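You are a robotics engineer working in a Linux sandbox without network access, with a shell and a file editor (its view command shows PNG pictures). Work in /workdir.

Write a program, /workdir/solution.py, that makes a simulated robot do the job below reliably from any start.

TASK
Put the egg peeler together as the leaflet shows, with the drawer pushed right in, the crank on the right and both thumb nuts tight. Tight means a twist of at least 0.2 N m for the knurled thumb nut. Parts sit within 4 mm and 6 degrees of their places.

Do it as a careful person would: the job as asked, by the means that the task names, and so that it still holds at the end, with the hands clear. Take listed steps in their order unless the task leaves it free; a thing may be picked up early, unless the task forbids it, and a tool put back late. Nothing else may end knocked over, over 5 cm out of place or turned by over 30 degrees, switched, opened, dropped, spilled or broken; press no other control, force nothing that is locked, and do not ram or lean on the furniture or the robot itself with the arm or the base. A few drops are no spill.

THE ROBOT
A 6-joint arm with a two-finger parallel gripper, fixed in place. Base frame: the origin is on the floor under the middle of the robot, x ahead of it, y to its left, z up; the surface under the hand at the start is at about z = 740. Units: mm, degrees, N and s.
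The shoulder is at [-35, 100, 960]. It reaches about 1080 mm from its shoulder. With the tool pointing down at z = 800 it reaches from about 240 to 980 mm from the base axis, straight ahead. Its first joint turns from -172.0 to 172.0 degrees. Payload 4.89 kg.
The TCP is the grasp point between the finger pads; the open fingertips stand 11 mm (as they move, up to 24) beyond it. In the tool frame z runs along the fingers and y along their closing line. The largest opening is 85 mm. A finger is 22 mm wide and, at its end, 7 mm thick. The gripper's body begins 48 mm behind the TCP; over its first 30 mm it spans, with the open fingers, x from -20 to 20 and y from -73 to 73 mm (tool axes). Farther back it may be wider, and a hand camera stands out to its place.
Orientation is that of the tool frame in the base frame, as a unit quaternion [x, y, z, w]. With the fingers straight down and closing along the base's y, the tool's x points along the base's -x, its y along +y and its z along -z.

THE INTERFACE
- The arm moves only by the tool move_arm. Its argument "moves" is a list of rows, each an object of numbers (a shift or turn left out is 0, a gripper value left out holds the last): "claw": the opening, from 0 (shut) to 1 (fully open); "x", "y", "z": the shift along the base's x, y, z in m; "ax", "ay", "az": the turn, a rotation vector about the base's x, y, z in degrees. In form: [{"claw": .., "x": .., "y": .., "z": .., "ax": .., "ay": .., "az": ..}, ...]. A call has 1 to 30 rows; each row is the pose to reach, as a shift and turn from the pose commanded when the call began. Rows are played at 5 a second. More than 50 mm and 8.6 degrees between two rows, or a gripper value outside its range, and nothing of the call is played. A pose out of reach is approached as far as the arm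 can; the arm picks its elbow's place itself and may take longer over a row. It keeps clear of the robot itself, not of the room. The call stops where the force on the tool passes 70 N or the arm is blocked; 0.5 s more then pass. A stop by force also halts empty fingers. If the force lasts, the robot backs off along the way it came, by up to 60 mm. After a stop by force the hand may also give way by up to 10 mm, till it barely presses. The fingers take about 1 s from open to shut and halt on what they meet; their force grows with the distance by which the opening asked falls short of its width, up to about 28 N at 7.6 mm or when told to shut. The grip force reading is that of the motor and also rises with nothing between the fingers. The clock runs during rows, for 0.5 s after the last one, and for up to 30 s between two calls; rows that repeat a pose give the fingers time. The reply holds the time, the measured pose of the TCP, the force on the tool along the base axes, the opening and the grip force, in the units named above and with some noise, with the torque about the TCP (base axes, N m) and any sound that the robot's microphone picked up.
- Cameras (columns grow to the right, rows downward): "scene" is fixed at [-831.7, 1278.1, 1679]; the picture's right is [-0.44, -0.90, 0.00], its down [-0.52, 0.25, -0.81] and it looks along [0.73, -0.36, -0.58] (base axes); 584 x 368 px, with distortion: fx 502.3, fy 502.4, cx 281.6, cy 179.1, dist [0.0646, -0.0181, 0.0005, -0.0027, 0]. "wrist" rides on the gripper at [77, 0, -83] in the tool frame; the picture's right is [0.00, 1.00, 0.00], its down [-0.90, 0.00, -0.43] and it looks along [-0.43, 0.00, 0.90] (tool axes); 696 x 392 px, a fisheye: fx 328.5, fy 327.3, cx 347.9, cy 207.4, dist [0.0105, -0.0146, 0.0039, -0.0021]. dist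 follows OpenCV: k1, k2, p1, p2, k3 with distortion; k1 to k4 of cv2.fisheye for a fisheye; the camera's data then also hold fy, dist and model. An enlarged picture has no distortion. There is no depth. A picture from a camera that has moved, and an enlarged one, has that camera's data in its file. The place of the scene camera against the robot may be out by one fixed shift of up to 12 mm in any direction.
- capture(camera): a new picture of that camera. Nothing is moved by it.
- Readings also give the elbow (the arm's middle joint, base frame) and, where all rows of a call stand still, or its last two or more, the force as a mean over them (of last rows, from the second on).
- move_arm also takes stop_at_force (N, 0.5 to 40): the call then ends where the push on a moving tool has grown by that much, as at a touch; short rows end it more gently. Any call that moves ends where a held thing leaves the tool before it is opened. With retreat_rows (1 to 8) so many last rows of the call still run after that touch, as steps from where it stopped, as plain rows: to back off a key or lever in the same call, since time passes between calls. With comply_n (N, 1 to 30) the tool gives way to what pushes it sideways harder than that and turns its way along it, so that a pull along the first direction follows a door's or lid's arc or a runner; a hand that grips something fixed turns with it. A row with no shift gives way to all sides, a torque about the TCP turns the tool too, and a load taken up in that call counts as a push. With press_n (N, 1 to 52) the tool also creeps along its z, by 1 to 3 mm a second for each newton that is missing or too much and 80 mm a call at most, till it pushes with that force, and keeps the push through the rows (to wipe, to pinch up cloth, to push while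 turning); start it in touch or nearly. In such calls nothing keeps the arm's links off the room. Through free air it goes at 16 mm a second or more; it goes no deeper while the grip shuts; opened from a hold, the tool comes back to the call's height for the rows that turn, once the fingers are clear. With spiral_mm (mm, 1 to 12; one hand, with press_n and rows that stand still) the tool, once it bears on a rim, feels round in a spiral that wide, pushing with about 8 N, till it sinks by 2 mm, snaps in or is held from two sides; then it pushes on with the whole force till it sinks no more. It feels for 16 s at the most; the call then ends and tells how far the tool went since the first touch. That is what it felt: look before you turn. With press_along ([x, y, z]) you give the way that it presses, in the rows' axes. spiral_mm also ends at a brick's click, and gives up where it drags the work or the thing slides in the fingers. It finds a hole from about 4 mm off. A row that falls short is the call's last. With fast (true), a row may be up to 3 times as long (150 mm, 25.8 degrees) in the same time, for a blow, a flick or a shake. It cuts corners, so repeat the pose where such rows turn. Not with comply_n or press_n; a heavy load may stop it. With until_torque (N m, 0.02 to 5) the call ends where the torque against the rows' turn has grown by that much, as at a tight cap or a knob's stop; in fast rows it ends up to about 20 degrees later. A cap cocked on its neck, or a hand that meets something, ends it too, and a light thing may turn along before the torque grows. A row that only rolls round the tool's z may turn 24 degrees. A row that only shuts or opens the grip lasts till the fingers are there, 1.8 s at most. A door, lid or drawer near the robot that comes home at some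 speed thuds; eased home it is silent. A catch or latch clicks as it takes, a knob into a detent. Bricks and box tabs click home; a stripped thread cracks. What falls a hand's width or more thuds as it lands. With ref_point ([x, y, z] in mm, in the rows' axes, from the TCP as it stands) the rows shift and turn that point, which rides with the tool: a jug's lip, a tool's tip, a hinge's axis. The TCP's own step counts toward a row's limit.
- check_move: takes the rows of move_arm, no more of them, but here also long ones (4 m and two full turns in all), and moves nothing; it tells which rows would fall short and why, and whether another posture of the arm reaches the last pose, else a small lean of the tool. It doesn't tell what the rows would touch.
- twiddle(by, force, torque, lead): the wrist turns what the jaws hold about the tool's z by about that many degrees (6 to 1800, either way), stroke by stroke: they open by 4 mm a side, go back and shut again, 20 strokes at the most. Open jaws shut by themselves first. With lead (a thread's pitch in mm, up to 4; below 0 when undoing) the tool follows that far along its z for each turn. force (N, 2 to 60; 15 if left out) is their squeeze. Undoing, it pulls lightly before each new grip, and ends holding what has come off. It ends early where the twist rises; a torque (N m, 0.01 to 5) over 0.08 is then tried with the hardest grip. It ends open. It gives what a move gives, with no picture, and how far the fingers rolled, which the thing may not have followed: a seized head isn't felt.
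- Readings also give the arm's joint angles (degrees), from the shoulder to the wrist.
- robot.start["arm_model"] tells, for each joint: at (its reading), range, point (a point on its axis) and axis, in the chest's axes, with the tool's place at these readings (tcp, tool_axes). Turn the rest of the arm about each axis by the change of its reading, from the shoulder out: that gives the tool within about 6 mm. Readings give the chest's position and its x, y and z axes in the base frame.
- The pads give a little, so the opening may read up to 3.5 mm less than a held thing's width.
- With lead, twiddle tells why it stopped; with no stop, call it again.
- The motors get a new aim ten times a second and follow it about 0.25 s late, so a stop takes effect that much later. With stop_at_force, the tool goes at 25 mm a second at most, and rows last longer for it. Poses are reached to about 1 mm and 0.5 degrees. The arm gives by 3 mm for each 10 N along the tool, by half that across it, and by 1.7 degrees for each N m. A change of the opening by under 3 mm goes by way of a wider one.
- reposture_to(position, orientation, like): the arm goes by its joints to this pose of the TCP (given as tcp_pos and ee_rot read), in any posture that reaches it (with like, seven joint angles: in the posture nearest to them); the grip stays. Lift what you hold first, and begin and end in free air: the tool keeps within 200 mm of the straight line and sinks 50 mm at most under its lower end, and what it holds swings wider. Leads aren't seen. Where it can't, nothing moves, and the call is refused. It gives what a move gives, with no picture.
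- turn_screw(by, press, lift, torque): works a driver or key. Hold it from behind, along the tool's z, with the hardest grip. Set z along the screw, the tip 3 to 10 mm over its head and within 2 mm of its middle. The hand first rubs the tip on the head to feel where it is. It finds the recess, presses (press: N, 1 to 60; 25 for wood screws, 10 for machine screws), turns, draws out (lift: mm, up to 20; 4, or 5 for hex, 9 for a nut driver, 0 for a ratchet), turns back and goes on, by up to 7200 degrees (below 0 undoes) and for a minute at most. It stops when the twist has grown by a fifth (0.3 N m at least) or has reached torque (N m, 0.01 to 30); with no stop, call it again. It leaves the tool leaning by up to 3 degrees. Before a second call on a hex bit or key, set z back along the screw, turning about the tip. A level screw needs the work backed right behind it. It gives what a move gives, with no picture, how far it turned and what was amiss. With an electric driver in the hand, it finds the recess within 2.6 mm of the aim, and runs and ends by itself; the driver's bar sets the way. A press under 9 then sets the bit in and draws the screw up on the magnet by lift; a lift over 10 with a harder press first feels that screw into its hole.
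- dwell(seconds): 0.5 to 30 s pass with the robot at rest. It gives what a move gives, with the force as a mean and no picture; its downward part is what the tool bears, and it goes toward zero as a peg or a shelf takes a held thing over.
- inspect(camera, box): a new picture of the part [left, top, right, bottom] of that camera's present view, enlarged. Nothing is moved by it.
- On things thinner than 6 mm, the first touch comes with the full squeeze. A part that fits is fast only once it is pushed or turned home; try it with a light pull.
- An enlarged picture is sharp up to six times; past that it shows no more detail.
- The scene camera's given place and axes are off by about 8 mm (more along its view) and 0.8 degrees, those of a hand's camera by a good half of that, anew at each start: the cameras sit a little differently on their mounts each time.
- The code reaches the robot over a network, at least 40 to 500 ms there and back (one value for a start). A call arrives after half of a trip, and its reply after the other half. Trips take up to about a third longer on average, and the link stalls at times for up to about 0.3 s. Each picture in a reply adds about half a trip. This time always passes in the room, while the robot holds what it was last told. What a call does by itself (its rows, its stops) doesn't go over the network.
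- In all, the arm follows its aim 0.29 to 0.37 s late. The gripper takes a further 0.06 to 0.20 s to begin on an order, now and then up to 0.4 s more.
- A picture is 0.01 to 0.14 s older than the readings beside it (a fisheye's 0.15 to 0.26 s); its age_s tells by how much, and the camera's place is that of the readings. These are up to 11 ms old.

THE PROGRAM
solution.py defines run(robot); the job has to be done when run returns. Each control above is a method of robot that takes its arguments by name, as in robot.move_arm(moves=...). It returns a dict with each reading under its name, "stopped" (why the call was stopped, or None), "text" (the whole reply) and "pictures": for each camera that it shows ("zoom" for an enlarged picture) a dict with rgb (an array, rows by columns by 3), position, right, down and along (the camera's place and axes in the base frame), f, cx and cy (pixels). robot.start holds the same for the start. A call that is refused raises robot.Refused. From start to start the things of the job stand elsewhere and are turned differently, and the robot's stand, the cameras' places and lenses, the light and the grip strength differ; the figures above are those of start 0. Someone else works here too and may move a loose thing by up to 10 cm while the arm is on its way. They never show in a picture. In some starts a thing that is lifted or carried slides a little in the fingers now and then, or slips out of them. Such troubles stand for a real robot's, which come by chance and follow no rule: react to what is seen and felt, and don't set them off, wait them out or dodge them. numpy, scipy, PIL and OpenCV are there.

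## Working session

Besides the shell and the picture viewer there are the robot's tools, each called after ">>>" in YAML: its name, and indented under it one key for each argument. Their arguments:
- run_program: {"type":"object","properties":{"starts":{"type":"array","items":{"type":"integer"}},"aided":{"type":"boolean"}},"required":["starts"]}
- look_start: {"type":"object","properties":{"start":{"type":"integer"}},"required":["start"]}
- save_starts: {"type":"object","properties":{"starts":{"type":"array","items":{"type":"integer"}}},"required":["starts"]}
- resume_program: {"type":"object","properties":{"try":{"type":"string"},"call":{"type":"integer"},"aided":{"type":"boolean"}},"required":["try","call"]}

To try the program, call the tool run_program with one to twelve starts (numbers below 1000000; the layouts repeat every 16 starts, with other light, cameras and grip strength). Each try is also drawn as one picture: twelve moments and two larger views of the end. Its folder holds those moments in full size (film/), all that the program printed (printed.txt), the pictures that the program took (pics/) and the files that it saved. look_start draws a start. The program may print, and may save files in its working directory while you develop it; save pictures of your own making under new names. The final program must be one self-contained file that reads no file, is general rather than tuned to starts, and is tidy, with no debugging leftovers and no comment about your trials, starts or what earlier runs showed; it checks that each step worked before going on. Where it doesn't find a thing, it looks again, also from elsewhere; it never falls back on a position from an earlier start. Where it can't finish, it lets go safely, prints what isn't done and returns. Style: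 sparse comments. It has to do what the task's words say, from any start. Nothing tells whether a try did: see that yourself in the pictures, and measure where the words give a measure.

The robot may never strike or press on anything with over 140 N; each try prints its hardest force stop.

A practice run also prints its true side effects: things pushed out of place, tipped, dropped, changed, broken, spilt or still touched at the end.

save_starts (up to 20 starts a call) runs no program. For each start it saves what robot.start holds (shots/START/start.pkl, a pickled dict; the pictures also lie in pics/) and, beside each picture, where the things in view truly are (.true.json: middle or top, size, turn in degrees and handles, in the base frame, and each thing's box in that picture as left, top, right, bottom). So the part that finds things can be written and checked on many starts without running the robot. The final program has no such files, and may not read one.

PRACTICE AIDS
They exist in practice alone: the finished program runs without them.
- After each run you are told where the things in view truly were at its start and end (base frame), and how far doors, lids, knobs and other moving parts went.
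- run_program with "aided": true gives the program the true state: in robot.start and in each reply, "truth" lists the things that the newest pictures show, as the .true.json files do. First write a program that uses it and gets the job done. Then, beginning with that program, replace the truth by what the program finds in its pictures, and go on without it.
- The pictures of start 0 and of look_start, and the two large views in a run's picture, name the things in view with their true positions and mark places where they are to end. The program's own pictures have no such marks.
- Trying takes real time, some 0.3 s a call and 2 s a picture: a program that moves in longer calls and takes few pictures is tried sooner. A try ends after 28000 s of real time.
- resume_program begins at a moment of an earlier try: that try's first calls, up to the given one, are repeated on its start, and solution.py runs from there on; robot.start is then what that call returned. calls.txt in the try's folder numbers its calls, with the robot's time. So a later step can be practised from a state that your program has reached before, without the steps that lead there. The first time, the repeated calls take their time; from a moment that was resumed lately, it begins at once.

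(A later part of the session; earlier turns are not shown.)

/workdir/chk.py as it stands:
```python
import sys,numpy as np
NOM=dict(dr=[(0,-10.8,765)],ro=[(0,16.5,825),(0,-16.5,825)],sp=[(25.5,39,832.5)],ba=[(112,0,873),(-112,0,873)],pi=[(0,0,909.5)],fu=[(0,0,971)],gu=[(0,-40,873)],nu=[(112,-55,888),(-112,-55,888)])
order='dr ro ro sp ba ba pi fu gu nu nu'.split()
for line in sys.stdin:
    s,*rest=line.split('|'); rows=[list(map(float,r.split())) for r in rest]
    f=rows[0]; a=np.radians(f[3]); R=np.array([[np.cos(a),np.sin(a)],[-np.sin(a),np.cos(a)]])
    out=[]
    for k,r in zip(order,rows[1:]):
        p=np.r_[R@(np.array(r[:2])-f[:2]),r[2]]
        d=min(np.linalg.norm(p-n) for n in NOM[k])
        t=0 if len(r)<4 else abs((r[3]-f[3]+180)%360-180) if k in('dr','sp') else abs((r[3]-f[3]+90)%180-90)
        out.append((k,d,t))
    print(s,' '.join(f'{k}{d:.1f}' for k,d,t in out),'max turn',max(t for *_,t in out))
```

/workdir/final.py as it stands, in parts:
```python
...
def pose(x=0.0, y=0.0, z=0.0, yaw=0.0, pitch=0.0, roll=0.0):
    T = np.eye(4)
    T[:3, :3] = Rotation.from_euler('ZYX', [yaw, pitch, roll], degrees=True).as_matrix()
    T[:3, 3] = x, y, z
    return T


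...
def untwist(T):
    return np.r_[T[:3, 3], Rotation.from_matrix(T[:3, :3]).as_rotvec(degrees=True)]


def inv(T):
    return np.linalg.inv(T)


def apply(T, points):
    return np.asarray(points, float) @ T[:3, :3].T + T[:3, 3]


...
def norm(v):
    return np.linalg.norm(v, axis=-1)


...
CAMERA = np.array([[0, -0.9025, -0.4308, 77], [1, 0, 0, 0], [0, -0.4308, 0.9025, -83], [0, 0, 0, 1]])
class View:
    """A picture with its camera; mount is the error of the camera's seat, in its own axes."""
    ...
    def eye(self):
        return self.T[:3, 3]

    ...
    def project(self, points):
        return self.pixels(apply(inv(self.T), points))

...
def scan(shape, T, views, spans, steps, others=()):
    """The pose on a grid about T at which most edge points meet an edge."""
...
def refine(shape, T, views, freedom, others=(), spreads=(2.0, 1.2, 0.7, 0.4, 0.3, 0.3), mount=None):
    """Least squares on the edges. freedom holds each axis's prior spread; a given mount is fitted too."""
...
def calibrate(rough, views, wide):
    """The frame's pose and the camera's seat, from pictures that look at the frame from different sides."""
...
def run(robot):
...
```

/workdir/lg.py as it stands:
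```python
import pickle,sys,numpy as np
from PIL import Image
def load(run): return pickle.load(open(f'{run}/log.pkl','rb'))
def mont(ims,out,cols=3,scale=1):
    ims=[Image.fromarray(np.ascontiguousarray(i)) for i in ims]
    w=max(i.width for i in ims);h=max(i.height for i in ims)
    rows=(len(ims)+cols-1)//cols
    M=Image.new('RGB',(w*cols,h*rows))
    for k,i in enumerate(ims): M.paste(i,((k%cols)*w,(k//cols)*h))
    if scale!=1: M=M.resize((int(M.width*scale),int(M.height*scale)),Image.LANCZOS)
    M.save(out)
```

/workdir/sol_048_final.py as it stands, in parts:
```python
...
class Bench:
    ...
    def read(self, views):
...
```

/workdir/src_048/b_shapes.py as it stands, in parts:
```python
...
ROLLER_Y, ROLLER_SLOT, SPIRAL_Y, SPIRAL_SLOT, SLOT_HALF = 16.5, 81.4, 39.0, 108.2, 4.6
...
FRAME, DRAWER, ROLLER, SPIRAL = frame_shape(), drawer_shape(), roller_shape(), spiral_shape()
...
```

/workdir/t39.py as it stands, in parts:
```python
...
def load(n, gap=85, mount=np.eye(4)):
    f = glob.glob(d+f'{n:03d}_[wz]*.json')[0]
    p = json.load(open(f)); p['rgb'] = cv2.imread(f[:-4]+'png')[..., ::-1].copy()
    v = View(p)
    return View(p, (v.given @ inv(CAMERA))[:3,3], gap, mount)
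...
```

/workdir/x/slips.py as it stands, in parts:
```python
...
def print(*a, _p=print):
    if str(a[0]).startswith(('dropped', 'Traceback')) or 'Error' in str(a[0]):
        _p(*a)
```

View /workdir/v/a.png

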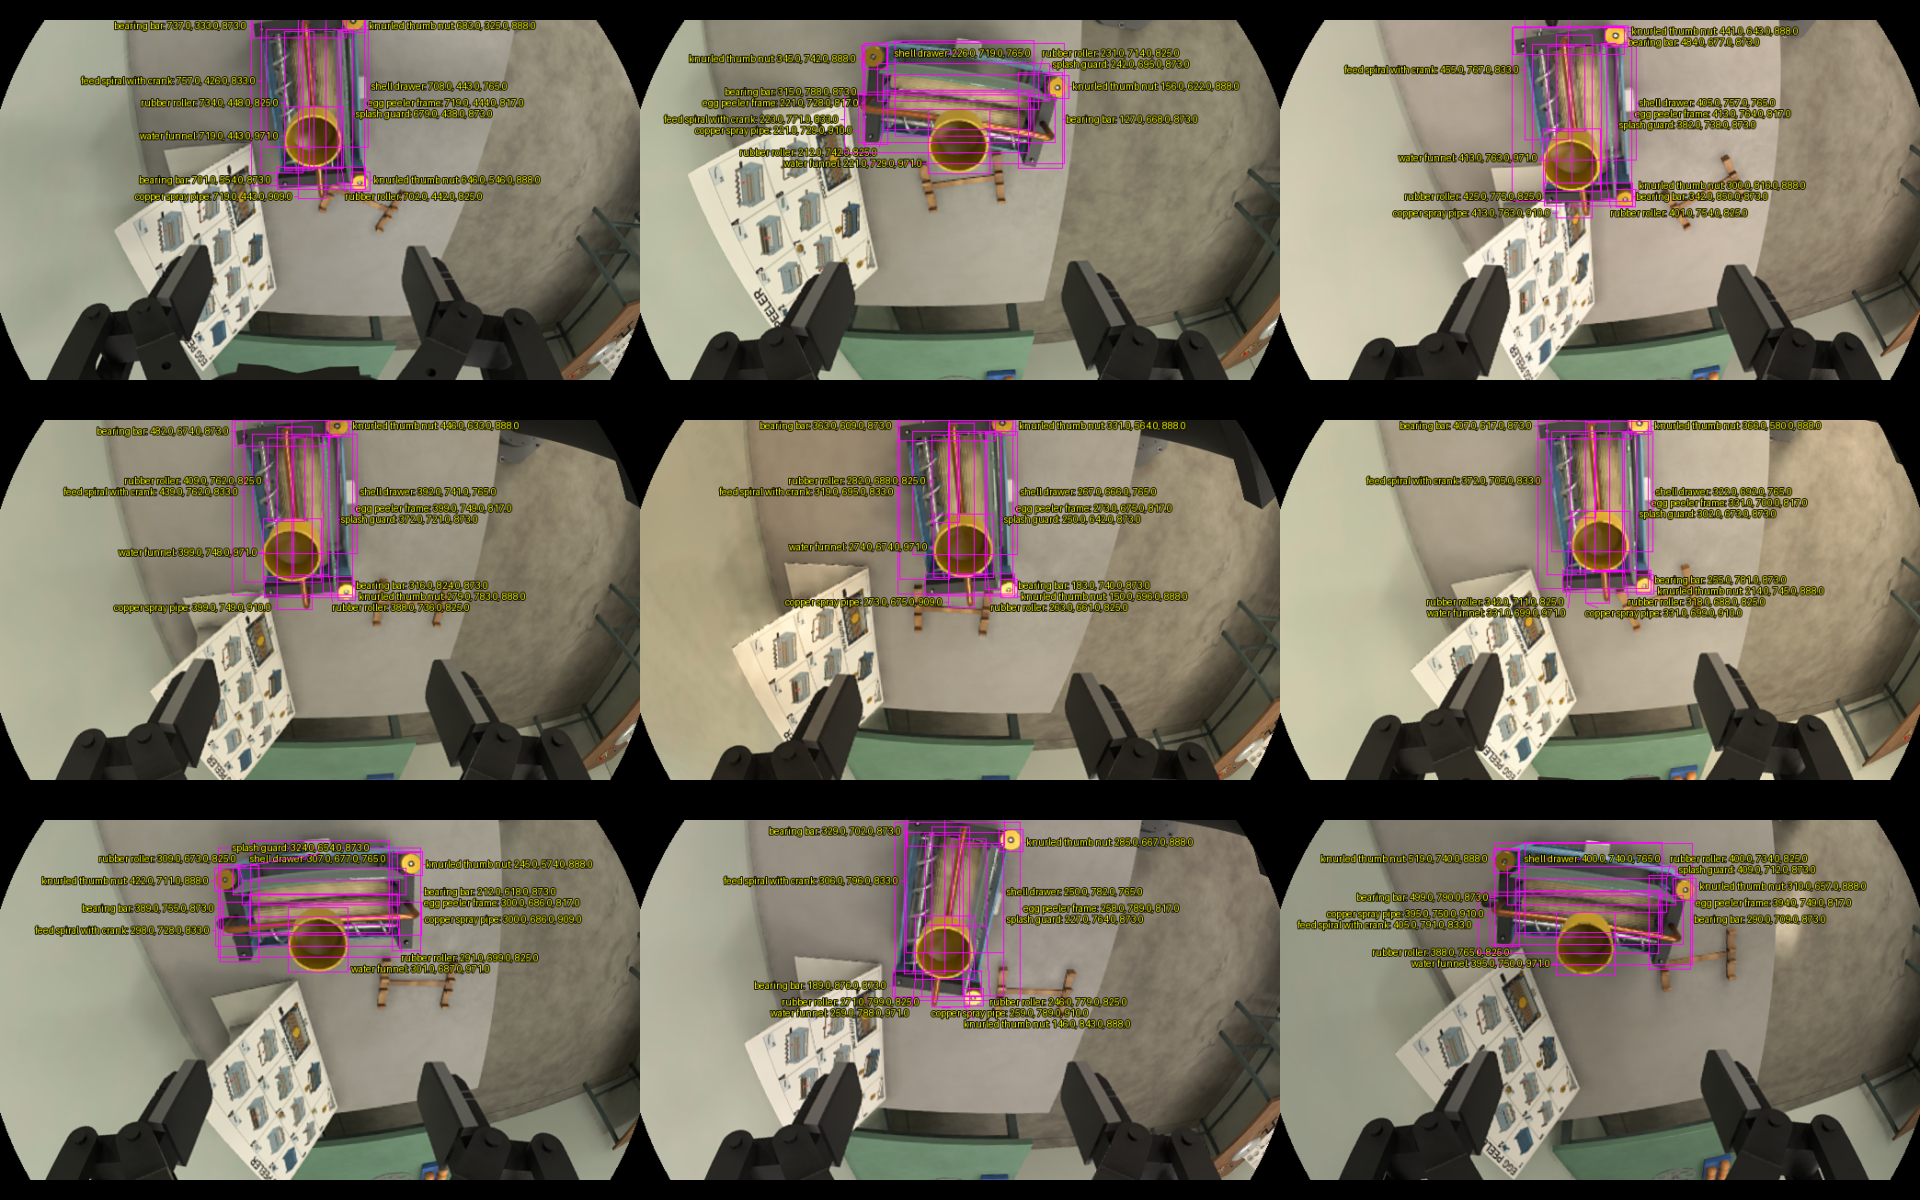

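View /workdir/runs/048_start172/film.png

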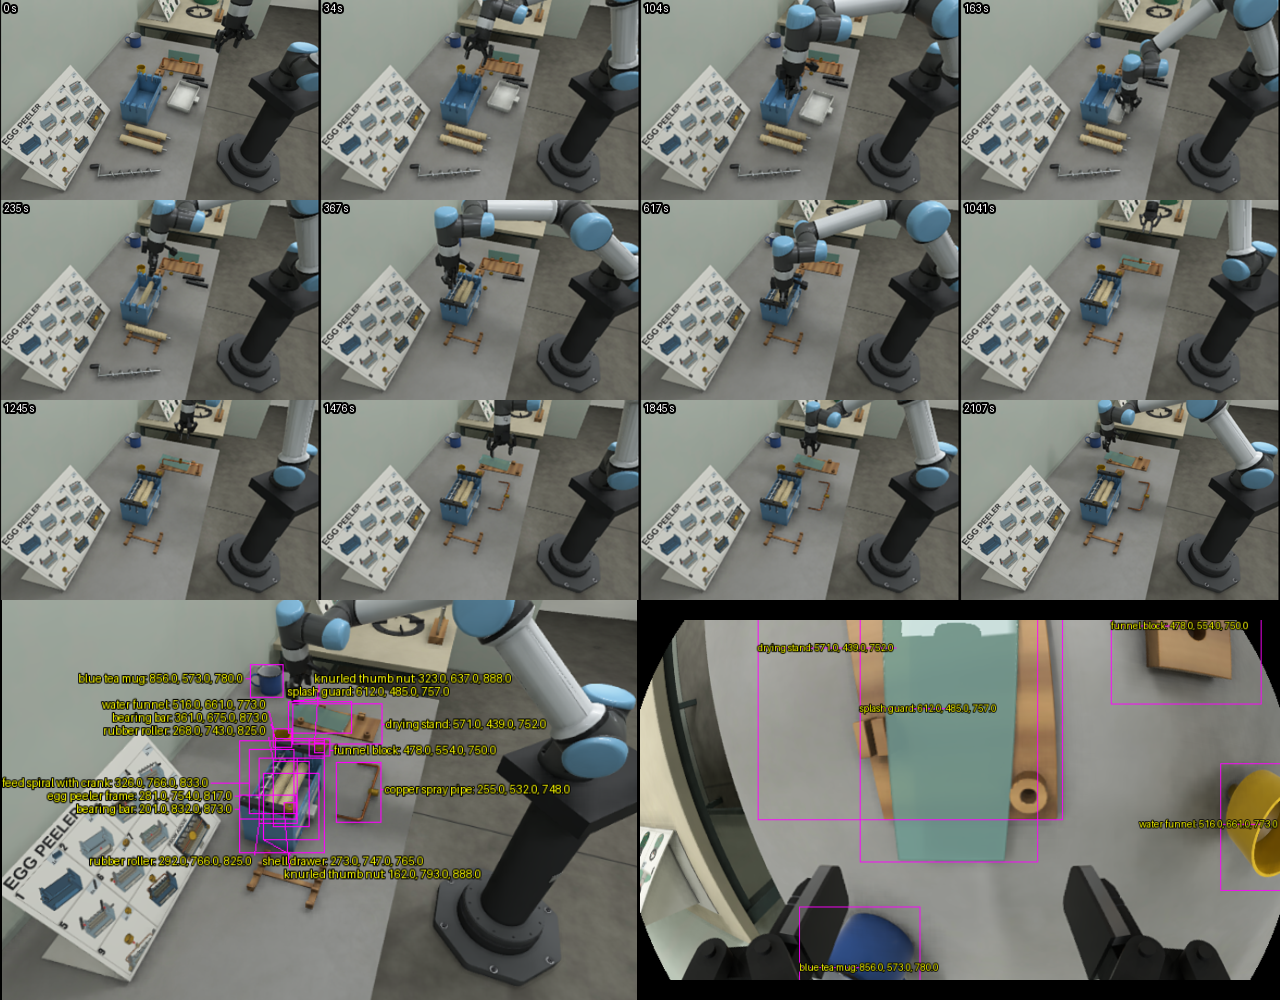

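```bash
cd /workdir && python - <<'E'
import numpy as np
for l in open('ends048.txt'):
    s,*r=l.split('|'); f=list(map(float,r[0].split())); p=list(map(float,r[4].split()))
    a=np.radians(f[3]); R=np.array([[np.cos(a),np.sin(a)],[-np.sin(a),np.cos(a)]])
    print(s, (np.r_[R@(np.array(p[:2])-f[:2]),p[2]]-(25.5,39,832.5)).round(1))
E
grep -n "SPIRAL_Y\|^CRANK\|CRANK =" src/b_shapes.py | head -6; grep -n "def deviation" -A12 solution.py; cmp solution.py runs/048_start177/solution.py && echo "solution.py is the file that was run"
```

```text
168 [-1.8 -4.3  0.5]
169 [-1.  -3.6  0.5]
170 [-1.4 -4.5  0.5]
171 [-4.5 -2.6  0.5]
173 [-0.   4.2  0.5]
174 [-1.2 -5.6  0.5]
175 [-1.2 -4.7  0.5]
176 [-1.5  3.1  0.5]
177 [ 0.4 -4.2  0.5]
93:ROLLER_Y, ROLLER_SLOT, SPIRAL_Y, SPIRAL_SLOT, SLOT_HALF = 16.5, 81.4, 39.0, 108.2, 4.6
100:    for y, bottom in ((-ROLLER_Y, ROLLER_SLOT), (ROLLER_Y, ROLLER_SLOT), (SPIRAL_Y, SPIRAL_SLOT)):
369:def deviation(shape, T, P):
370-    """How far the shape at T is from P, with 1.5 degrees as 1 mm; turns about its own axis do not count."""
371-    axes = {ROLLER: [0], SPIRAL: [0], NUT: [2], FUNNEL: [2]}.get(shape, [0, 1, 2])
372-    turn = np.degrees(norm((T - P)[:3, axes].T).max())
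373-    return max(norm(apply(T, middle(shape)) - apply(P, middle(shape))), turn / 1.5)
374-
375-
376-# ---------------------------------------------------------------- fitting shapes to pictures
377-
378-CAMERA = np.array([[0, -0.9025, -0.4308, 77], [1, 0, 0, 0], [0, -0.4308, 0.9025, -83], [0, 0, 0, 1]])
379-
380-
381-class View:
solution.py is the file that was run
```

```bash
cd /workdir && grep -n "def spiral_shape" -A22 src/b_shapes.py; grep -n "WALL_OUT\b" src/b_shapes.py | head -2; cat > t171.py <<'E'
import dev, pickle, glob, json, time, os, sys
from dev import *
def go(run, F0, F1, every):
    d=f'runs/{run}/pics/'
    M = np.eye(4)
    def ld(f, gap=85):
        p = json.load(open(f)); p['rgb'] = cv2.imread(f[:-4]+'png')[..., ::-1].copy()
        v = View(p)
        return View(p, (v.given @ inv(CAMERA))[:3,3], gap, M)
    W = sorted(glob.glob(d+'*_wrist.json'))[1:11]; Zs = sorted(glob.glob(d+'*_zoom.json'))
    v0 = [ld(f) for f in Zs[:5]]
    fit = calibrate(pose(F0[0],F0[1],740,F0[2]), v0[2::-1]+v0[3:], [ld(f,6) for f in W]); M = fit.mount
    for f in Zs[5:][every]:
        v = [ld(f)]
        T = pose(F1[0],F1[1],fit.T[2,3],F1[2])
        T = scan(FRAME, T, v, (4,4,0,0,0,1), (.5,.5,1,1,1,.5))
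        g = refine(FRAME, T, v, (3,3,0,0,0,1))
        if g.support < .45 or g.count < 200: continue
        P = g.T @ pose(0, SPIRAL_Y, SPIRAL_SLOT+3.5, roll=90)
        s = max((refine(SPIRAL, P@pose(x, roll=r), v, (1.5,.5,.5,4,0,0), [(FRAME,g.T)], (1.0,.6,.4)) for x in (-4,-1) for r in (-15,-5,5,15)), key=lambda s: s.support)
        if s.count > 100 and s.support>.35: print(run, f[-13:-10], round(g.support,2), round(s.support,2), s.count, untwist(inv(P)@s.T)[[0,3]], flush=True)
go('048_start171', (424,782,4), (399,749,-42), slice(None))
E
time timeout 200 python t171.py
```

```text
163:def spiral_shape():
164-    """The shaft lies along x with the crank at +x; the crank's arm points along -y."""
165-    s = Shape('feed spiral')
166-    s.rod((-118.5, 0, 0), (124.5, 0, 0), 3.5, 3)
167-    s.ring(-118.5 * X, 3.5, (Y, Z))
168-    x, rate, radius = np.arange(-91, 92, 1.5), 2 * np.pi / 37.2, 13.4
169-    t = x * rate + 1.62
170-    s.curve(np.c_[x, radius * np.cos(t), radius * np.sin(t)],
171-            np.c_[np.ones_like(x), -radius * rate * np.sin(t), radius * rate * np.cos(t)], 1.65)
172-    s.block((124.5, 128), (-51.5, 6.5), (-6.5, 6.5), 3)
173-    s.rod((138, -CRANK, 0), (164, -CRANK, 0), 8.7, 1.5)
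174-    return s
175-
176-
177-def bar_shape():
178-    s = Shape('bearing bar', step=3.0)
179-    s.block((-65, 65), (-9, 9), (0, 16))
180-    for x, z in itertools.product((-POST_Y, 0, POST_Y), (0, 16)):
181-        s.ring(np.array([x, 0, z]), 3.6 if x else 4.4, step=1)
182-    return s
183-
184-
185-def nut_shape():
90:WALL_TOP, WALL_IN, WALL_OUT, HALF_DEPTH, FLOOR = 125.0, 103.0, 120.9, 64.9, 8.0
109:        inner, outer, x = side * WALL_IN, side * WALL_OUT, side * POST_X
048_start171 163 0.7 0.48 369 [ -4.1  -14.13]
048_start171 166 0.76 0.36 383 [-3.99 -5.41]
048_start171 191 0.57 0.53 174 [-3.97  3.98]
048_start171 193 0.57 0.58 182 [-4.07 -4.94]
048_start171 224 0.61 0.38 391 [-4.12 -6.16]
048_start171 227 0.62 0.45 392 [ -4.42 -16.71]
048_start171 229 0.59 0.45 365 [-1.27 15.19]
048_start171 248 0.54 0.36 424 [-1.13 15.14]
048_start171 264 0.57 0.5 227 [-3.97  4.36]
048_start171 266 0.64 0.41 360 [-1.42 13.8 ]
048_start171 306 0.6 0.42 202 [ -0.65 -14.19]
048_start171 380 0.53 0.44 375 [-1.17 -4.81]
048_start171 395 0.68 0.37 113 [ -0.72 -15.28]
048_start171 399 0.45 0.4 236 [ -1.22 -13.55]
048_start171 445 0.45 0.39 372 [-3.91 -5.02]
048_start171 453 0.46 0.39 423 [-3.79 -5.24]
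048_start171 455 0.48 0.38 494 [ -3.91 -13.8 ]
048_start171 467 0.54 0.46 330 [-3.91 -5.07]
048_start171 524 0.53 0.44 356 [-0.9   4.95]
048_start171 554 0.46 0.43 370 [-1.09  5.01]
048_start171 559 0.46 0.42 416 [-1.21 -6.45]
048_start171 575 0.51 0.42 383 [ -3.95 -16.42]
048_start171 591 0.59 0.48 353 [-0.96  5.  ]
048_start171 593 0.47 0.44 371 [-1.04 14.67]
048_start171 616 0.51 0.4 366 [-1.13  4.78]
real	0m15.294s
user	0m21.373s
sys	0m0.306s
```

View /workdir/runs/048_start171/film.png

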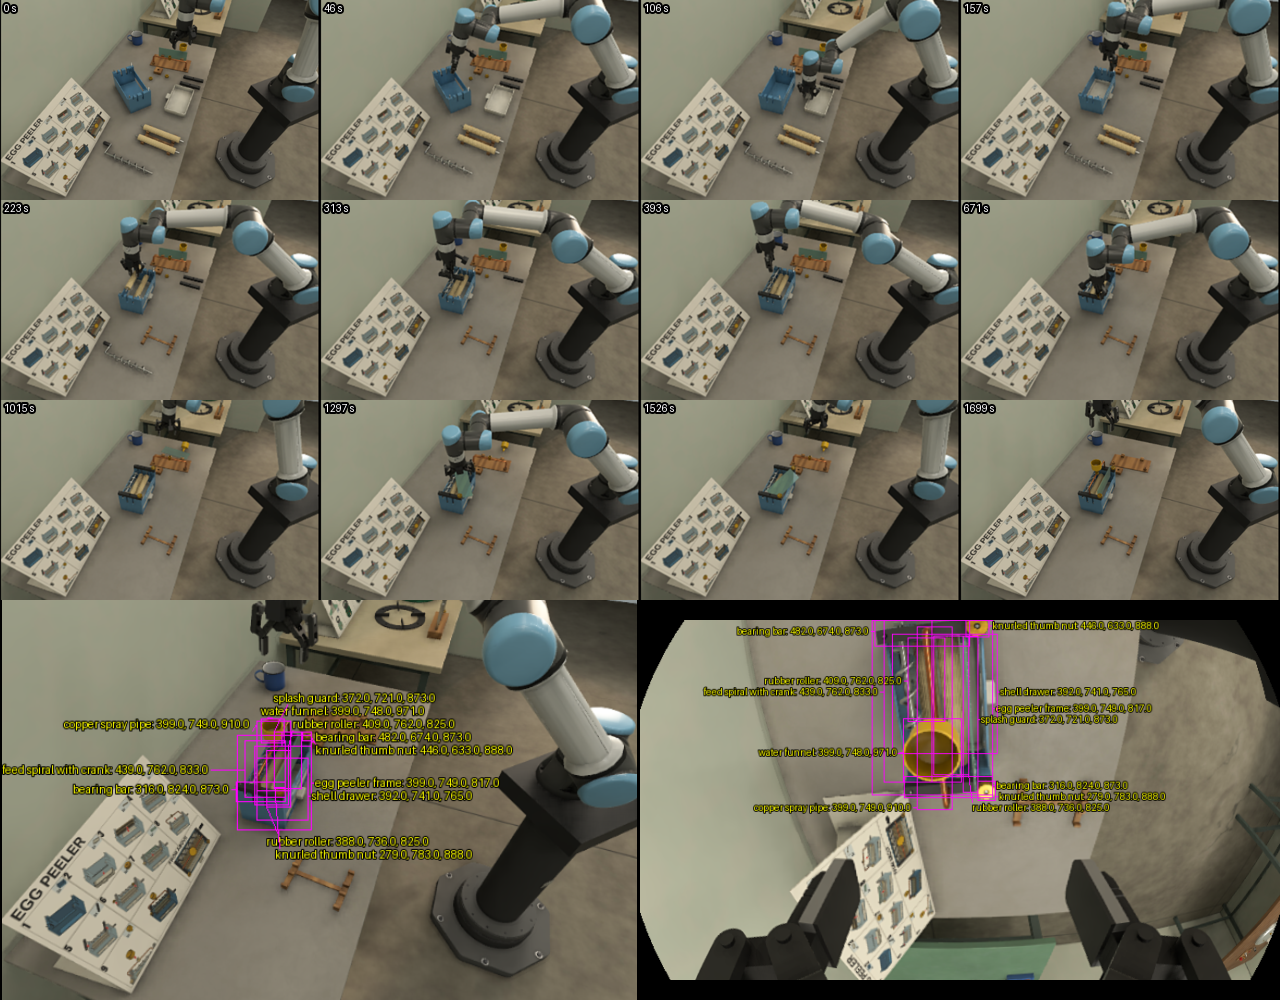

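>>> run_program:
  starts: [178,179,180,181,182]

```text
start 178: the program ran to its end; ended at 1284 s after 452 calls; force stops 0; side effects: none; picture: runs/049_start178/film.png
truly, at the start (base frame, mm): egg peeler frame middle [338.0, 764.0, 817.0], turned -104.0 degrees; shell drawer middle [109.0, 663.0, 757.0], turned 136.0 degrees; rubber roller middle [46.0, 937.0, 761.0], turned 50.0 degrees; rubber roller middle [94.0, 895.0, 761.0], turned 50.0 degrees; feed spiral with crank middle [-129.0, 946.0, 752.0], turned 64.0 degrees; bearing bar middle [266.0, 463.0, 748.0], turned -162.0 degrees; bearing bar middle [631.0, 365.0, 748.0], turned -78.0 degrees; copper spray pipe middle [424.0, 452.0, 790.0], turned 45.0 degrees; water funnel middle [453.0, 589.0, 778.0], turned -21.0 degrees; splash guard middle [489.0, 387.0, 783.0], turned 45.0 degrees; knurled thumb nut middle [283.0, 544.0, 747.0], turned 68.0 degrees; knurled thumb nut middle [366.0, 577.0, 747.0], turned -70.0 degrees; drying stand middle [456.0, 421.0, 752.0], turned -45.0 degrees; funnel block middle [453.0, 589.0, 750.0], turned -21.0 degrees
truly, at the end (base frame, mm): egg peeler frame middle [289.0, 765.0, 817.0], turned -59.0 degrees; shell drawer middle [279.0, 760.0, 765.0], turned -59.0 degrees; rubber roller middle [304.0, 774.0, 825.0], turned 121.0 degrees; rubber roller middle [274.0, 756.0, 825.0], turned 121.0 degrees; feed spiral with crank middle [332.0, 760.0, 833.0], turned -59.0 degrees; bearing bar middle [347.0, 668.0, 873.0], turned 121.0 degrees; bearing bar middle [233.0, 860.0, 873.0], turned -59.0 degrees; copper spray pipe middle [290.0, 764.0, 909.0], turned 121.0 degrees; water funnel middle [290.0, 764.0, 971.0], turned -6.0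 degrees; splash guard middle [255.0, 744.0, 873.0], turned 121.0 degrees; knurled thumb nut middle [185.0, 833.0, 888.0], turned 16.0 degrees; knurled thumb nut middle [299.0, 640.0, 888.0], turned -136.0 degrees
drawer: it slipped out of the fingers
back roller: it slipped out of the fingers
left nut: the fingers missed the thumb nut
The egg peeler is put together.

start 179: the program ran to its end; ended at 1089 s after 329 calls; force stops 0; side effects: none; picture: runs/049_start179/film.png
truly, at the start (base frame, mm): egg peeler frame middle [406.0, 815.0, 817.0], turned -44.0 degrees; shell drawer middle [231.0, 594.0, 757.0], turned -39.0 degrees; rubber roller middle [68.0, 828.0, 761.0], turned 72.0 degrees; rubber roller middle [313.0, 699.0, 755.0], turned 132.0 degrees; feed spiral with crank middle [-28.0, 930.0, 752.0], turned 38.0 degrees; bearing bar middle [348.0, 468.0, 748.0], turned 129.0 degrees; bearing bar middle [394.0, 388.0, 748.0], turned -31.0 degrees; copper spray pipe middle [583.0, 471.0, 790.0], turned 47.0 degrees; water funnel middle [592.0, 809.0, 773.0], turned 142.0 degrees; splash guard middle [651.0, 409.0, 783.0], turned 47.0 degrees; knurled thumb nut middle [509.0, 672.0, 747.0], turned 21.0 degrees; knurled thumb nut middle [426.0, 533.0, 747.0], turned -36.0 degrees
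truly, at the end (base frame, mm): egg peeler frame middle [329.0, 760.0, 817.0], turned -30.0 degrees; shell drawer middle [323.0, 751.0, 765.0], turned -30.0 degrees; rubber roller middle [321.0, 747.0, 825.0], turned 150.0 degrees; rubber roller middle [337.0, 774.0, 825.0], turned 150.0 degrees; feed spiral with crank middle [368.0, 778.0, 833.0], turned -30.0 degrees; bearing bar middle [232.0, 815.0, 873.0], turned 151.0 degrees; bearing bar middle [427.0, 705.0, 873.0], turned -30.0 degrees; copper spray pipe middle [330.0, 760.0, 909.0], turned 150.0 degrees; water funnel middle [330.0, 760.0, 971.0], turned 142.0 degrees; splash guard middle [309.0, 725.0, 873.0], turned 150.0 degrees; knurled thumb nut middle [399.0, 657.0, 888.0], turned -28.0 degrees; knurled thumb nut middle [205.0, 768.0, 888.0], turned -50.0 degrees
The egg peeler is put together.

start 180: the program ran to its end; ended at 1043 s after 352 calls; force stops 0; side effects: none; picture: runs/049_start180/film.png
truly, at the start (base frame, mm): egg peeler frame middle [748.0, 383.0, 817.0], turned 48.0 degrees; shell drawer middle [527.0, 450.0, 757.0], turned -90.0 degrees; rubber roller middle [575.0, 742.0, 761.0], turned -9.0 degrees; rubber roller middle [565.0, 678.0, 761.0], turned -9.0 degrees; feed spiral with crank middle [579.0, 857.0, 752.0], turned 0.0 degrees; bearing bar middle [426.0, 409.0, 748.0], turned -4.0 degrees; bearing bar middle [499.0, 169.0, 748.0], turned -76.0 degrees; copper spray pipe middle [704.0, 85.0, 790.0], turned 7.0 degrees; water funnel middle [777.0, 191.0, 778.0], turned -103.0 degrees; splash guard middle [715.0, -6.0, 783.0], turned 7.0 degrees; knurled thumb nut middle [605.0, 214.0, 747.0], turned -18.0 degrees; knurled thumb nut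 middle [657.0, 174.0, 747.0], turned 84.0 degrees
truly, at the end (base frame, mm): egg peeler frame middle [752.0, 432.0, 817.0], turned -34.0 degrees; shell drawer middle [746.0, 423.0, 765.0], turned -34.0 degrees; rubber roller middle [762.0, 445.0, 825.0], turned -34.0 degrees; rubber roller middle [744.0, 419.0, 825.0], turned -34.0 degrees; feed spiral with crank middle [793.0, 446.0, 833.0], turned -34.0 degrees; bearing bar middle [845.0, 369.0, 873.0], turned -34.0 degrees; bearing bar middle [661.0, 495.0, 873.0], turned -34.0 degrees; copper spray pipe middle [753.0, 432.0, 909.0], turned 146.0 degrees; water funnel middle [753.0, 432.0, 971.0], turned -78.0 degrees; splash guard middle [730.0, 399.0, 873.0], turned -34.0 degrees; knurled thumb nut middle [814.0, 323.0, 888.0], turned -3.0 degrees; knurled thumb nut middle [629.0, 450.0, 888.0], turned 114.0 degrees
drawer: the fingers met something above the shell drawer
The egg peeler is put together.

start 181: the program ran to its end; ended at 1087 s after 334 calls; force stops 0; side effects: none; picture: runs/049_start181/film.png
truly, at the start (base frame, mm): egg peeler frame middle [309.0, 757.0, 817.0], turned -42.0 degrees; shell drawer middle [182.0, 612.0, 757.0], turned -44.0 degrees; rubber roller middle [123.0, 899.0, 761.0], turned 49.0 degrees; rubber roller middle [172.0, 858.0, 761.0], turned 49.0 degrees; feed spiral with crank middle [-56.0, 944.0, 752.0], turned 54.0 degrees; bearing bar middle [328.0, 454.0, 748.0], turned -44.0 degrees; bearing bar middle [279.0, 472.0, 748.0], turned -34.0 degrees; copper spray pipe middle [514.0, 467.0, 790.0], turned 37.0 degrees; water funnel middle [483.0, 671.0, 778.0], turned -58.0 degrees; splash guard middle [569.0, 394.0, 783.0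], turned 37.0 degrees; knurled thumb nut middle [399.0, 572.0, 747.0], turned 104.0 degrees; knurled thumb nut middle [393.0, 462.0, 747.0], turned -46.0 degrees; drying stand middle [541.0, 431.0, 752.0], turned -53.0 degrees
truly, at the end (base frame, mm): egg peeler frame middle [326.0, 775.0, 817.0], turned -19.0 degrees; shell drawer middle [322.0, 765.0, 765.0], turned -19.0 degrees; rubber roller middle [320.0, 761.0, 825.0], turned -19.0 degrees; rubber roller middle [332.0, 791.0, 825.0], turned -19.0 degrees; feed spiral with crank middle [358.0, 801.0, 833.0], turned -19.0 degrees; bearing bar middle [432.0, 738.0, 873.0], turned -20.0 degrees; bearing bar middle [221.0, 812.0, 873.0], turned -19.0 degrees; copper spray pipe middle [326.0, 775.0, 909.0], turned 160.0 degrees; water funnel middle [326.0, 775.0, 971.0], turned -167.0 degrees; splash guard middle [312.0, 738.0, 873.0], turned -20.0 degrees; knurled thumb nut middle [202.0, 761.0, 888.0], turned 106.0 degrees; knurled thumb nut middle [413.0, 686.0, 888.0], turned -1.0 degrees
left bar: the fingers met something above the bearing bar
The egg peeler is put together.

start 182: the program ran to its end; ended at 983 s after 338 calls; force stops 0; side effects: none; picture: runs/049_start182/film.png
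truly, at the start (base frame, mm): egg peeler frame middle [332.0, 728.0, 817.0], turned -89.0 degrees; shell drawer middle [48.0, 613.0, 757.0], turned 138.0 degrees; rubber roller middle [-54.0, 811.0, 761.0], turned 42.0 degrees; rubber roller middle [-11.0, 763.0, 761.0], turned 42.0 degrees; feed spiral with crank middle [-115.0, 912.0, 752.0], turned 33.0 degrees; bearing bar middle [237.0, 523.0, 748.0], turned -59.0 degrees; bearing bar middle [265.0, 419.0, 748.0], turned -36.0 degrees; copper spray pipe middle [449.0, 410.0, 790.0], turned 49.0 degrees; water funnel middle [440.0, 517.0, 778.0], turned -24.0 degrees; splash guard middle [518.0, 350.0, 783.0], turned 49.0 degrees; knurled thumb nut middle [320.0, 498.0, 747.0], turned -38.0 degrees; knurled thumb nut middle [386.0, 434.0, 747.0], turned -64.0 degrees
truly, at the end (base frame, mm): egg peeler frame middle [332.0, 729.0, 817.0], turned -89.0 degrees; shell drawer middle [321.0, 729.0, 765.0], turned -89.0 degrees; rubber roller middle [348.0, 729.0, 825.0], turned 91.0 degrees; rubber roller middle [315.0, 729.0, 825.0], turned 91.0 degrees; feed spiral with crank middle [376.0, 709.0, 833.0], turned -89.0 degrees; bearing bar middle [333.0, 616.0, 873.0], turned -89.0 degrees; bearing bar middle [330.0, 840.0, 873.0], turned -89.0 degrees; copper spray pipe middle [332.0, 728.0, 909.0], turned 91.0 degrees; water funnel middle [332.0, 728.0, 971.0], turned -8.0 degrees; splash guard middle [292.0, 727.0, 873.0], turned 91.0 degrees; knurled thumb nut middle [275.0, 840.0, 888.0], turned -84.0 degrees; knurled thumb nut middle [279.0, 616.0, 888.0], turned -78.0 degrees
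right nut: the fingers missed the thumb nut
The egg peeler is put together.
```

```bash
cd /workdir && cat > ends049.txt <<'E'
178|289 765 817 -59|279 760 765 -59|304 774 825 121|274 756 825 121|332 760 833 -59|347 668 873 121|233 860 873 -59|290 764 909 121|290 764 971|255 744 873 121|185 833 888|299 640 888
179|329 760 817 -30|323 751 765 -30|321 747 825 150|337 774 825 150|368 778 833 -30|232 815 873 151|427 705 873 -30|330 760 909 150|330 760 971|309 725 873 150|399 657 888|205 768 888
180|752 432 817 -34|746 423 765 -34|762 445 825 -34|744 419 825 -34|793 446 833 -34|845 369 873 -34|661 495 873 -34|753 432 909 146|753 432 971|730 399 873 -34|814 323 888|629 450 888
181|326 775 817 -19|322 765 765 -19|320 761 825 -19|332 791 825 -19|358 801 833 -19|432 738 873 -20|221 812 873 -19|326 775 909 160|326 775 971|312 738 873 -20|202 761 888|413 686 888
182|332 729 817 -89|321 729 765 -89|348 729 825 91|315 729 825 91|376 709 833 -89|333 616 873 -89|330 840 873 -89|332 728 909 91|332 728 971|292 727 873 91|275 840 888|279 616 888
E
python chk.py < ends049.txt; python - <<'E'
import numpy as np, cv2
for l in open('ends049.txt'):
    s,*r=l.split('|'); f=list(map(float,r[0].split())); p=list(map(float,r[4].split()))
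    a=np.radians(f[3]); R=np.array([[np.cos(a),np.sin(a)],[-np.sin(a),np.cos(a)]])
    print(s, (np.r_[R@(np.array(p[:2])-f[:2]),p[2]]-(25.5,39,832.5)).round(1))
ims=[cv2.imread(f'runs/049_start{s}/film.png')[600:,:640] for s in range(178,183)]; ims.append(ims[0]*0)
cv2.imwrite('v/a.png', np.vstack([np.hstack(ims[i:i+3]) for i in (0,3)]))
E
cmp solution.py runs/049_start182/solution.py && echo same
```

```text
178 dr0.9 ro1.0 ro1.0 sp4.8 ba1.0 ba2.0 pi1.5 fu1.4 gu0.5 nu0.9 nu0.9 max turn 0.0
179 dr0.7 ro1.3 ro0.4 sp4.0 ba1.0 ba1.4 pi1.1 fu1.0 gu0.4 nu0.8 nu0.6 max turn 1.0
180 dr0.1 ro1.0 ro1.4 sp4.5 ba0.4 ba1.9 pi1.1 fu1.0 gu0.4 nu0.8 nu1.1 max turn 0.0
181 dr0.5 ro1.7 ro0.7 sp5.5 ba0.5 ba1.0 pi0.5 fu0.0 gu1.3 nu1.6 nu1.1 max turn 1.0
182 dr0.3 ro0.6 ro0.6 sp6.7 ba1.4 ba1.0 pi1.1 fu1.0 gu1.3 nu0.1 nu0.1 max turn 0.0
178 [ 0.9 -4.7  0.5]
179 [-0.7 -3.9  0.5]
180 [ 0.7 -4.5  0.5]
181 [-3.7 -4.   0.5]
182 [-4.7  4.6  0.5]
same
```

View /workdir/v/a.png

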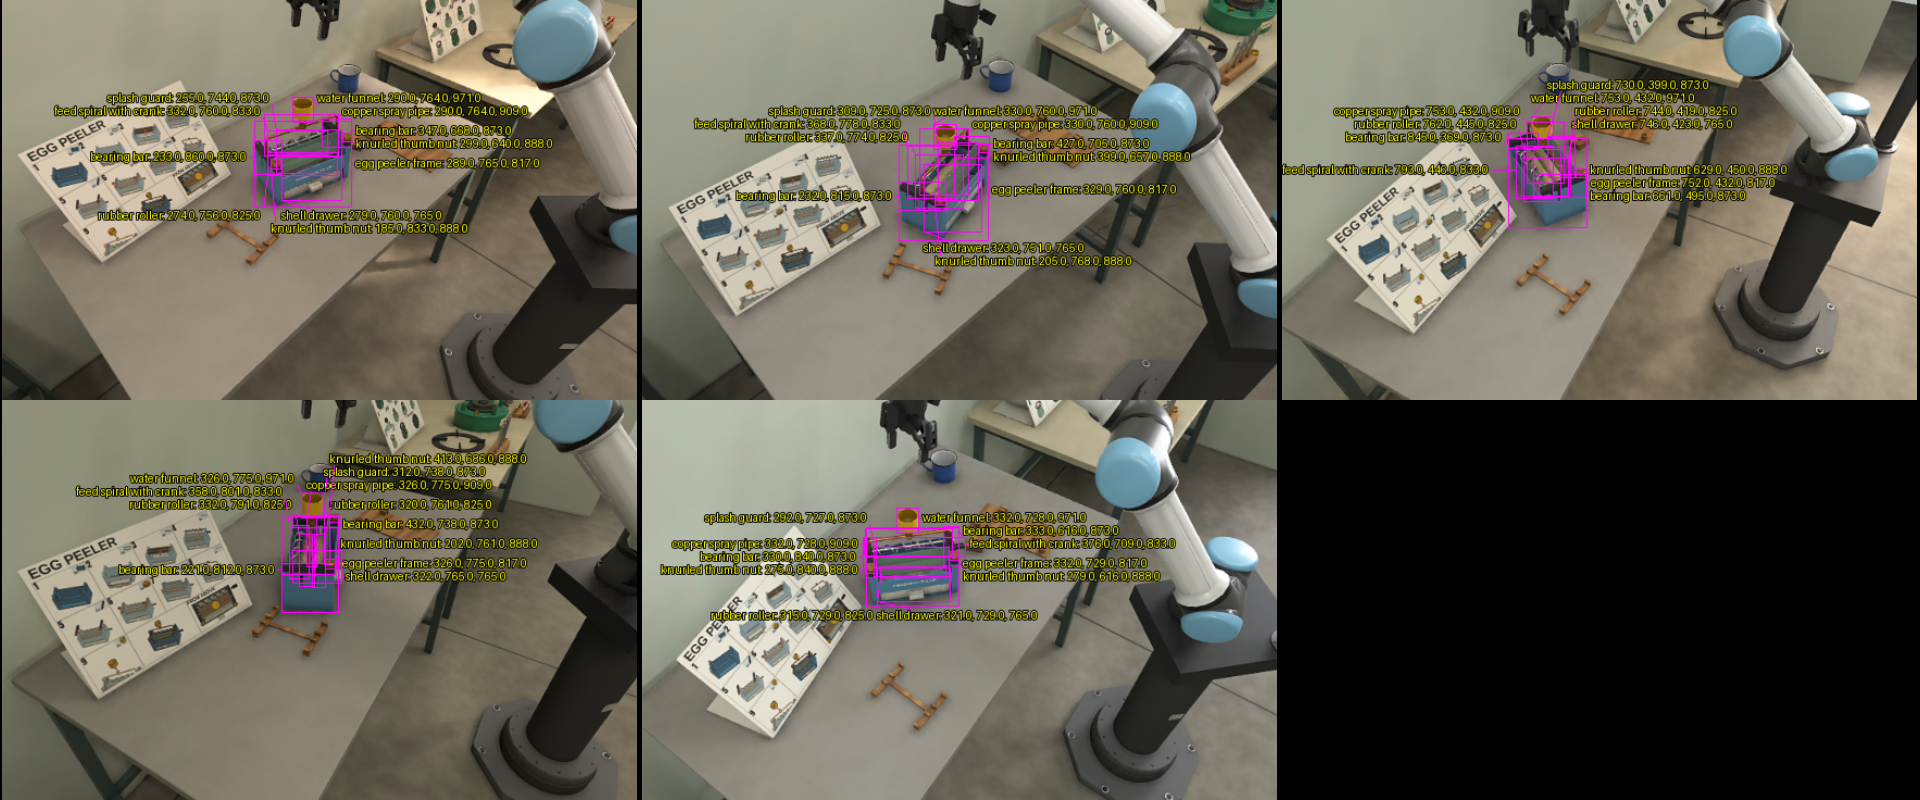

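```bash
cd /workdir && cat > t182.py <<'E'
import dev, glob, json, sys
from dev import *
def go(run, F0, F1):
    d=f'runs/{run}/pics/'
    M = np.eye(4)
    def ld(f, gap=85):
        p = json.load(open(f)); p['rgb'] = cv2.imread(f[:-4]+'png')[..., ::-1].copy()
        v = View(p)
        return View(p, (v.given @ inv(CAMERA))[:3,3], gap, M)
    Zs = sorted(glob.glob(d+'*_zoom.json')); T = pose(F1[0],F1[1],739,F1[2]); out=[]
    for f in Zs[16:]:
        v = ld(f); c = apply(T,(124,39,112)); uv = v.project(c[None])[0]; r = int(32*v.focal[0]/norm(v.eye-c))
        e = apply(inv(T), v.eye)
        if e[0] > 95 and (uv>5).all() and (uv<np.array(v.rgb.shape[1::-1])-5).all():
            im = cv2.resize(cv2.getRectSubPix(v.rgb,(2*r,2*r),tuple(map(float,uv))),(240,240),interpolation=cv2.INTER_CUBIC)
            out.append(cv2.putText(im,run[-3:]+' '+f[-13:-10],(3,18),0,.6,(255,0,0),2))
    return (out+[np.zeros((240,240,3),np.uint8)]*14)[:14]
ims = go('049_start182',0,(332,729,-89))+go('049_start181',0,(326,775,-19))+go('049_start180',0,(752,432,-34))[:7]
cv2.imwrite('v/a.png', np.vstack([np.hstack(ims[i:i+7]) for i in range(0,35,7)])[...,::-1])
for s,f,p in [(158,(331,700,-47),(373,705)),(159,(360,693,45),(352,735)),(160,(261,780,-51),(303,782)),(162,(289,765,-59),(339,766)),(163,(326,761,-29),(368,776)),(164,(748,408,-49),(790,411)),(165,(326,776,-19),(363,807)),(166,(332,728,-89),(367,706)),(167,(298,723,-33),(341,745))]:
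    print(s, apply(inv(pose(f[0],f[1],0,f[2])),(*p,0))[:2]-(25.5,39))
E
timeout 40 python t182.py
```

```text
158 [-0.51 -4.87]
159 [-1.46 -3.64]
160 [-0.62 -5.1 ]
162 [-0.61  4.37]
163 [ 3.96 -5.52]
164 [-0.21 -5.33]
165 [-0.61  2.36]
166 [-2.89 -4.39]
167 [-1.42  2.87]
```

View /workdir/v/a.png

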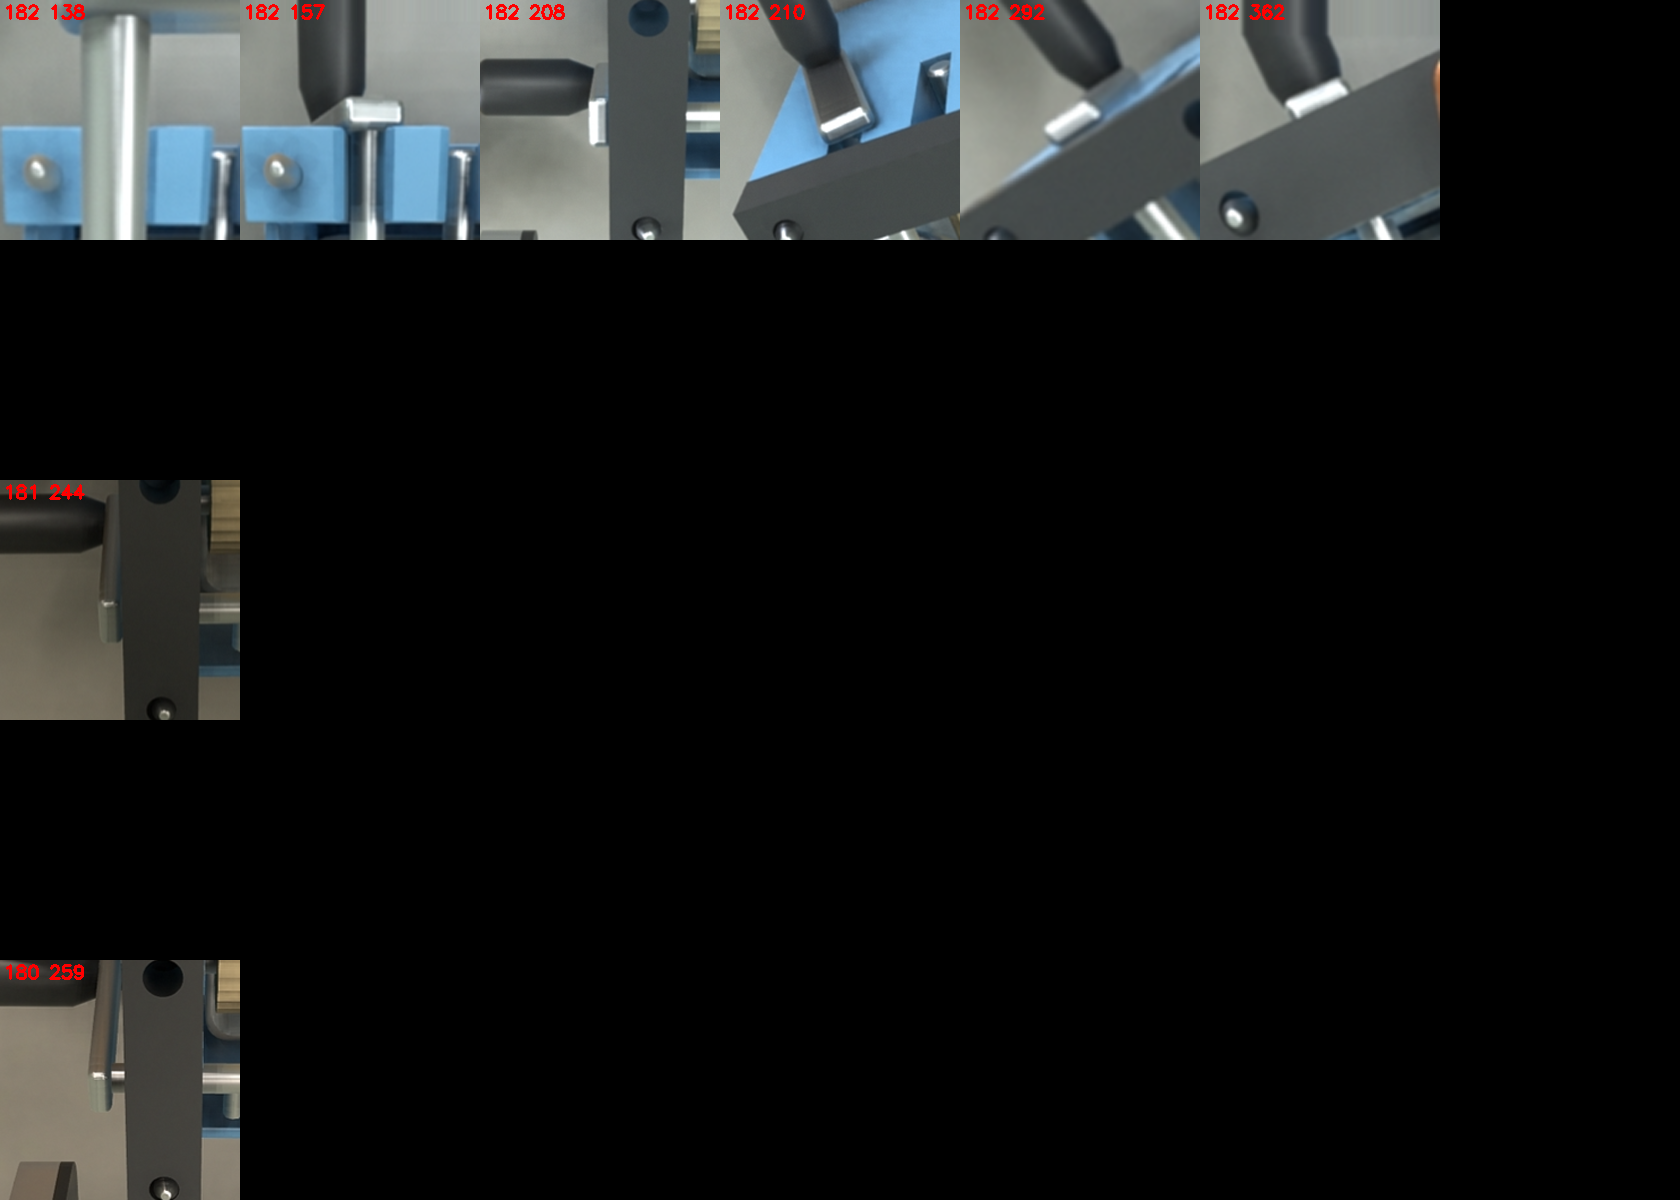

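```bash
cd /workdir && cmp solution.py sol_048_final.py && echo "identical to tested file"; python3 -c "import ast;ast.parse(open('/workdir/solution.py').read());print('parses')"; wc -l solution.py; grep -nE "open\(|imread|np\.load|pickle|truth|imwrite|\.save\(" solution.py
```

```text
identical to tested file
parses
2354 solution.py
```

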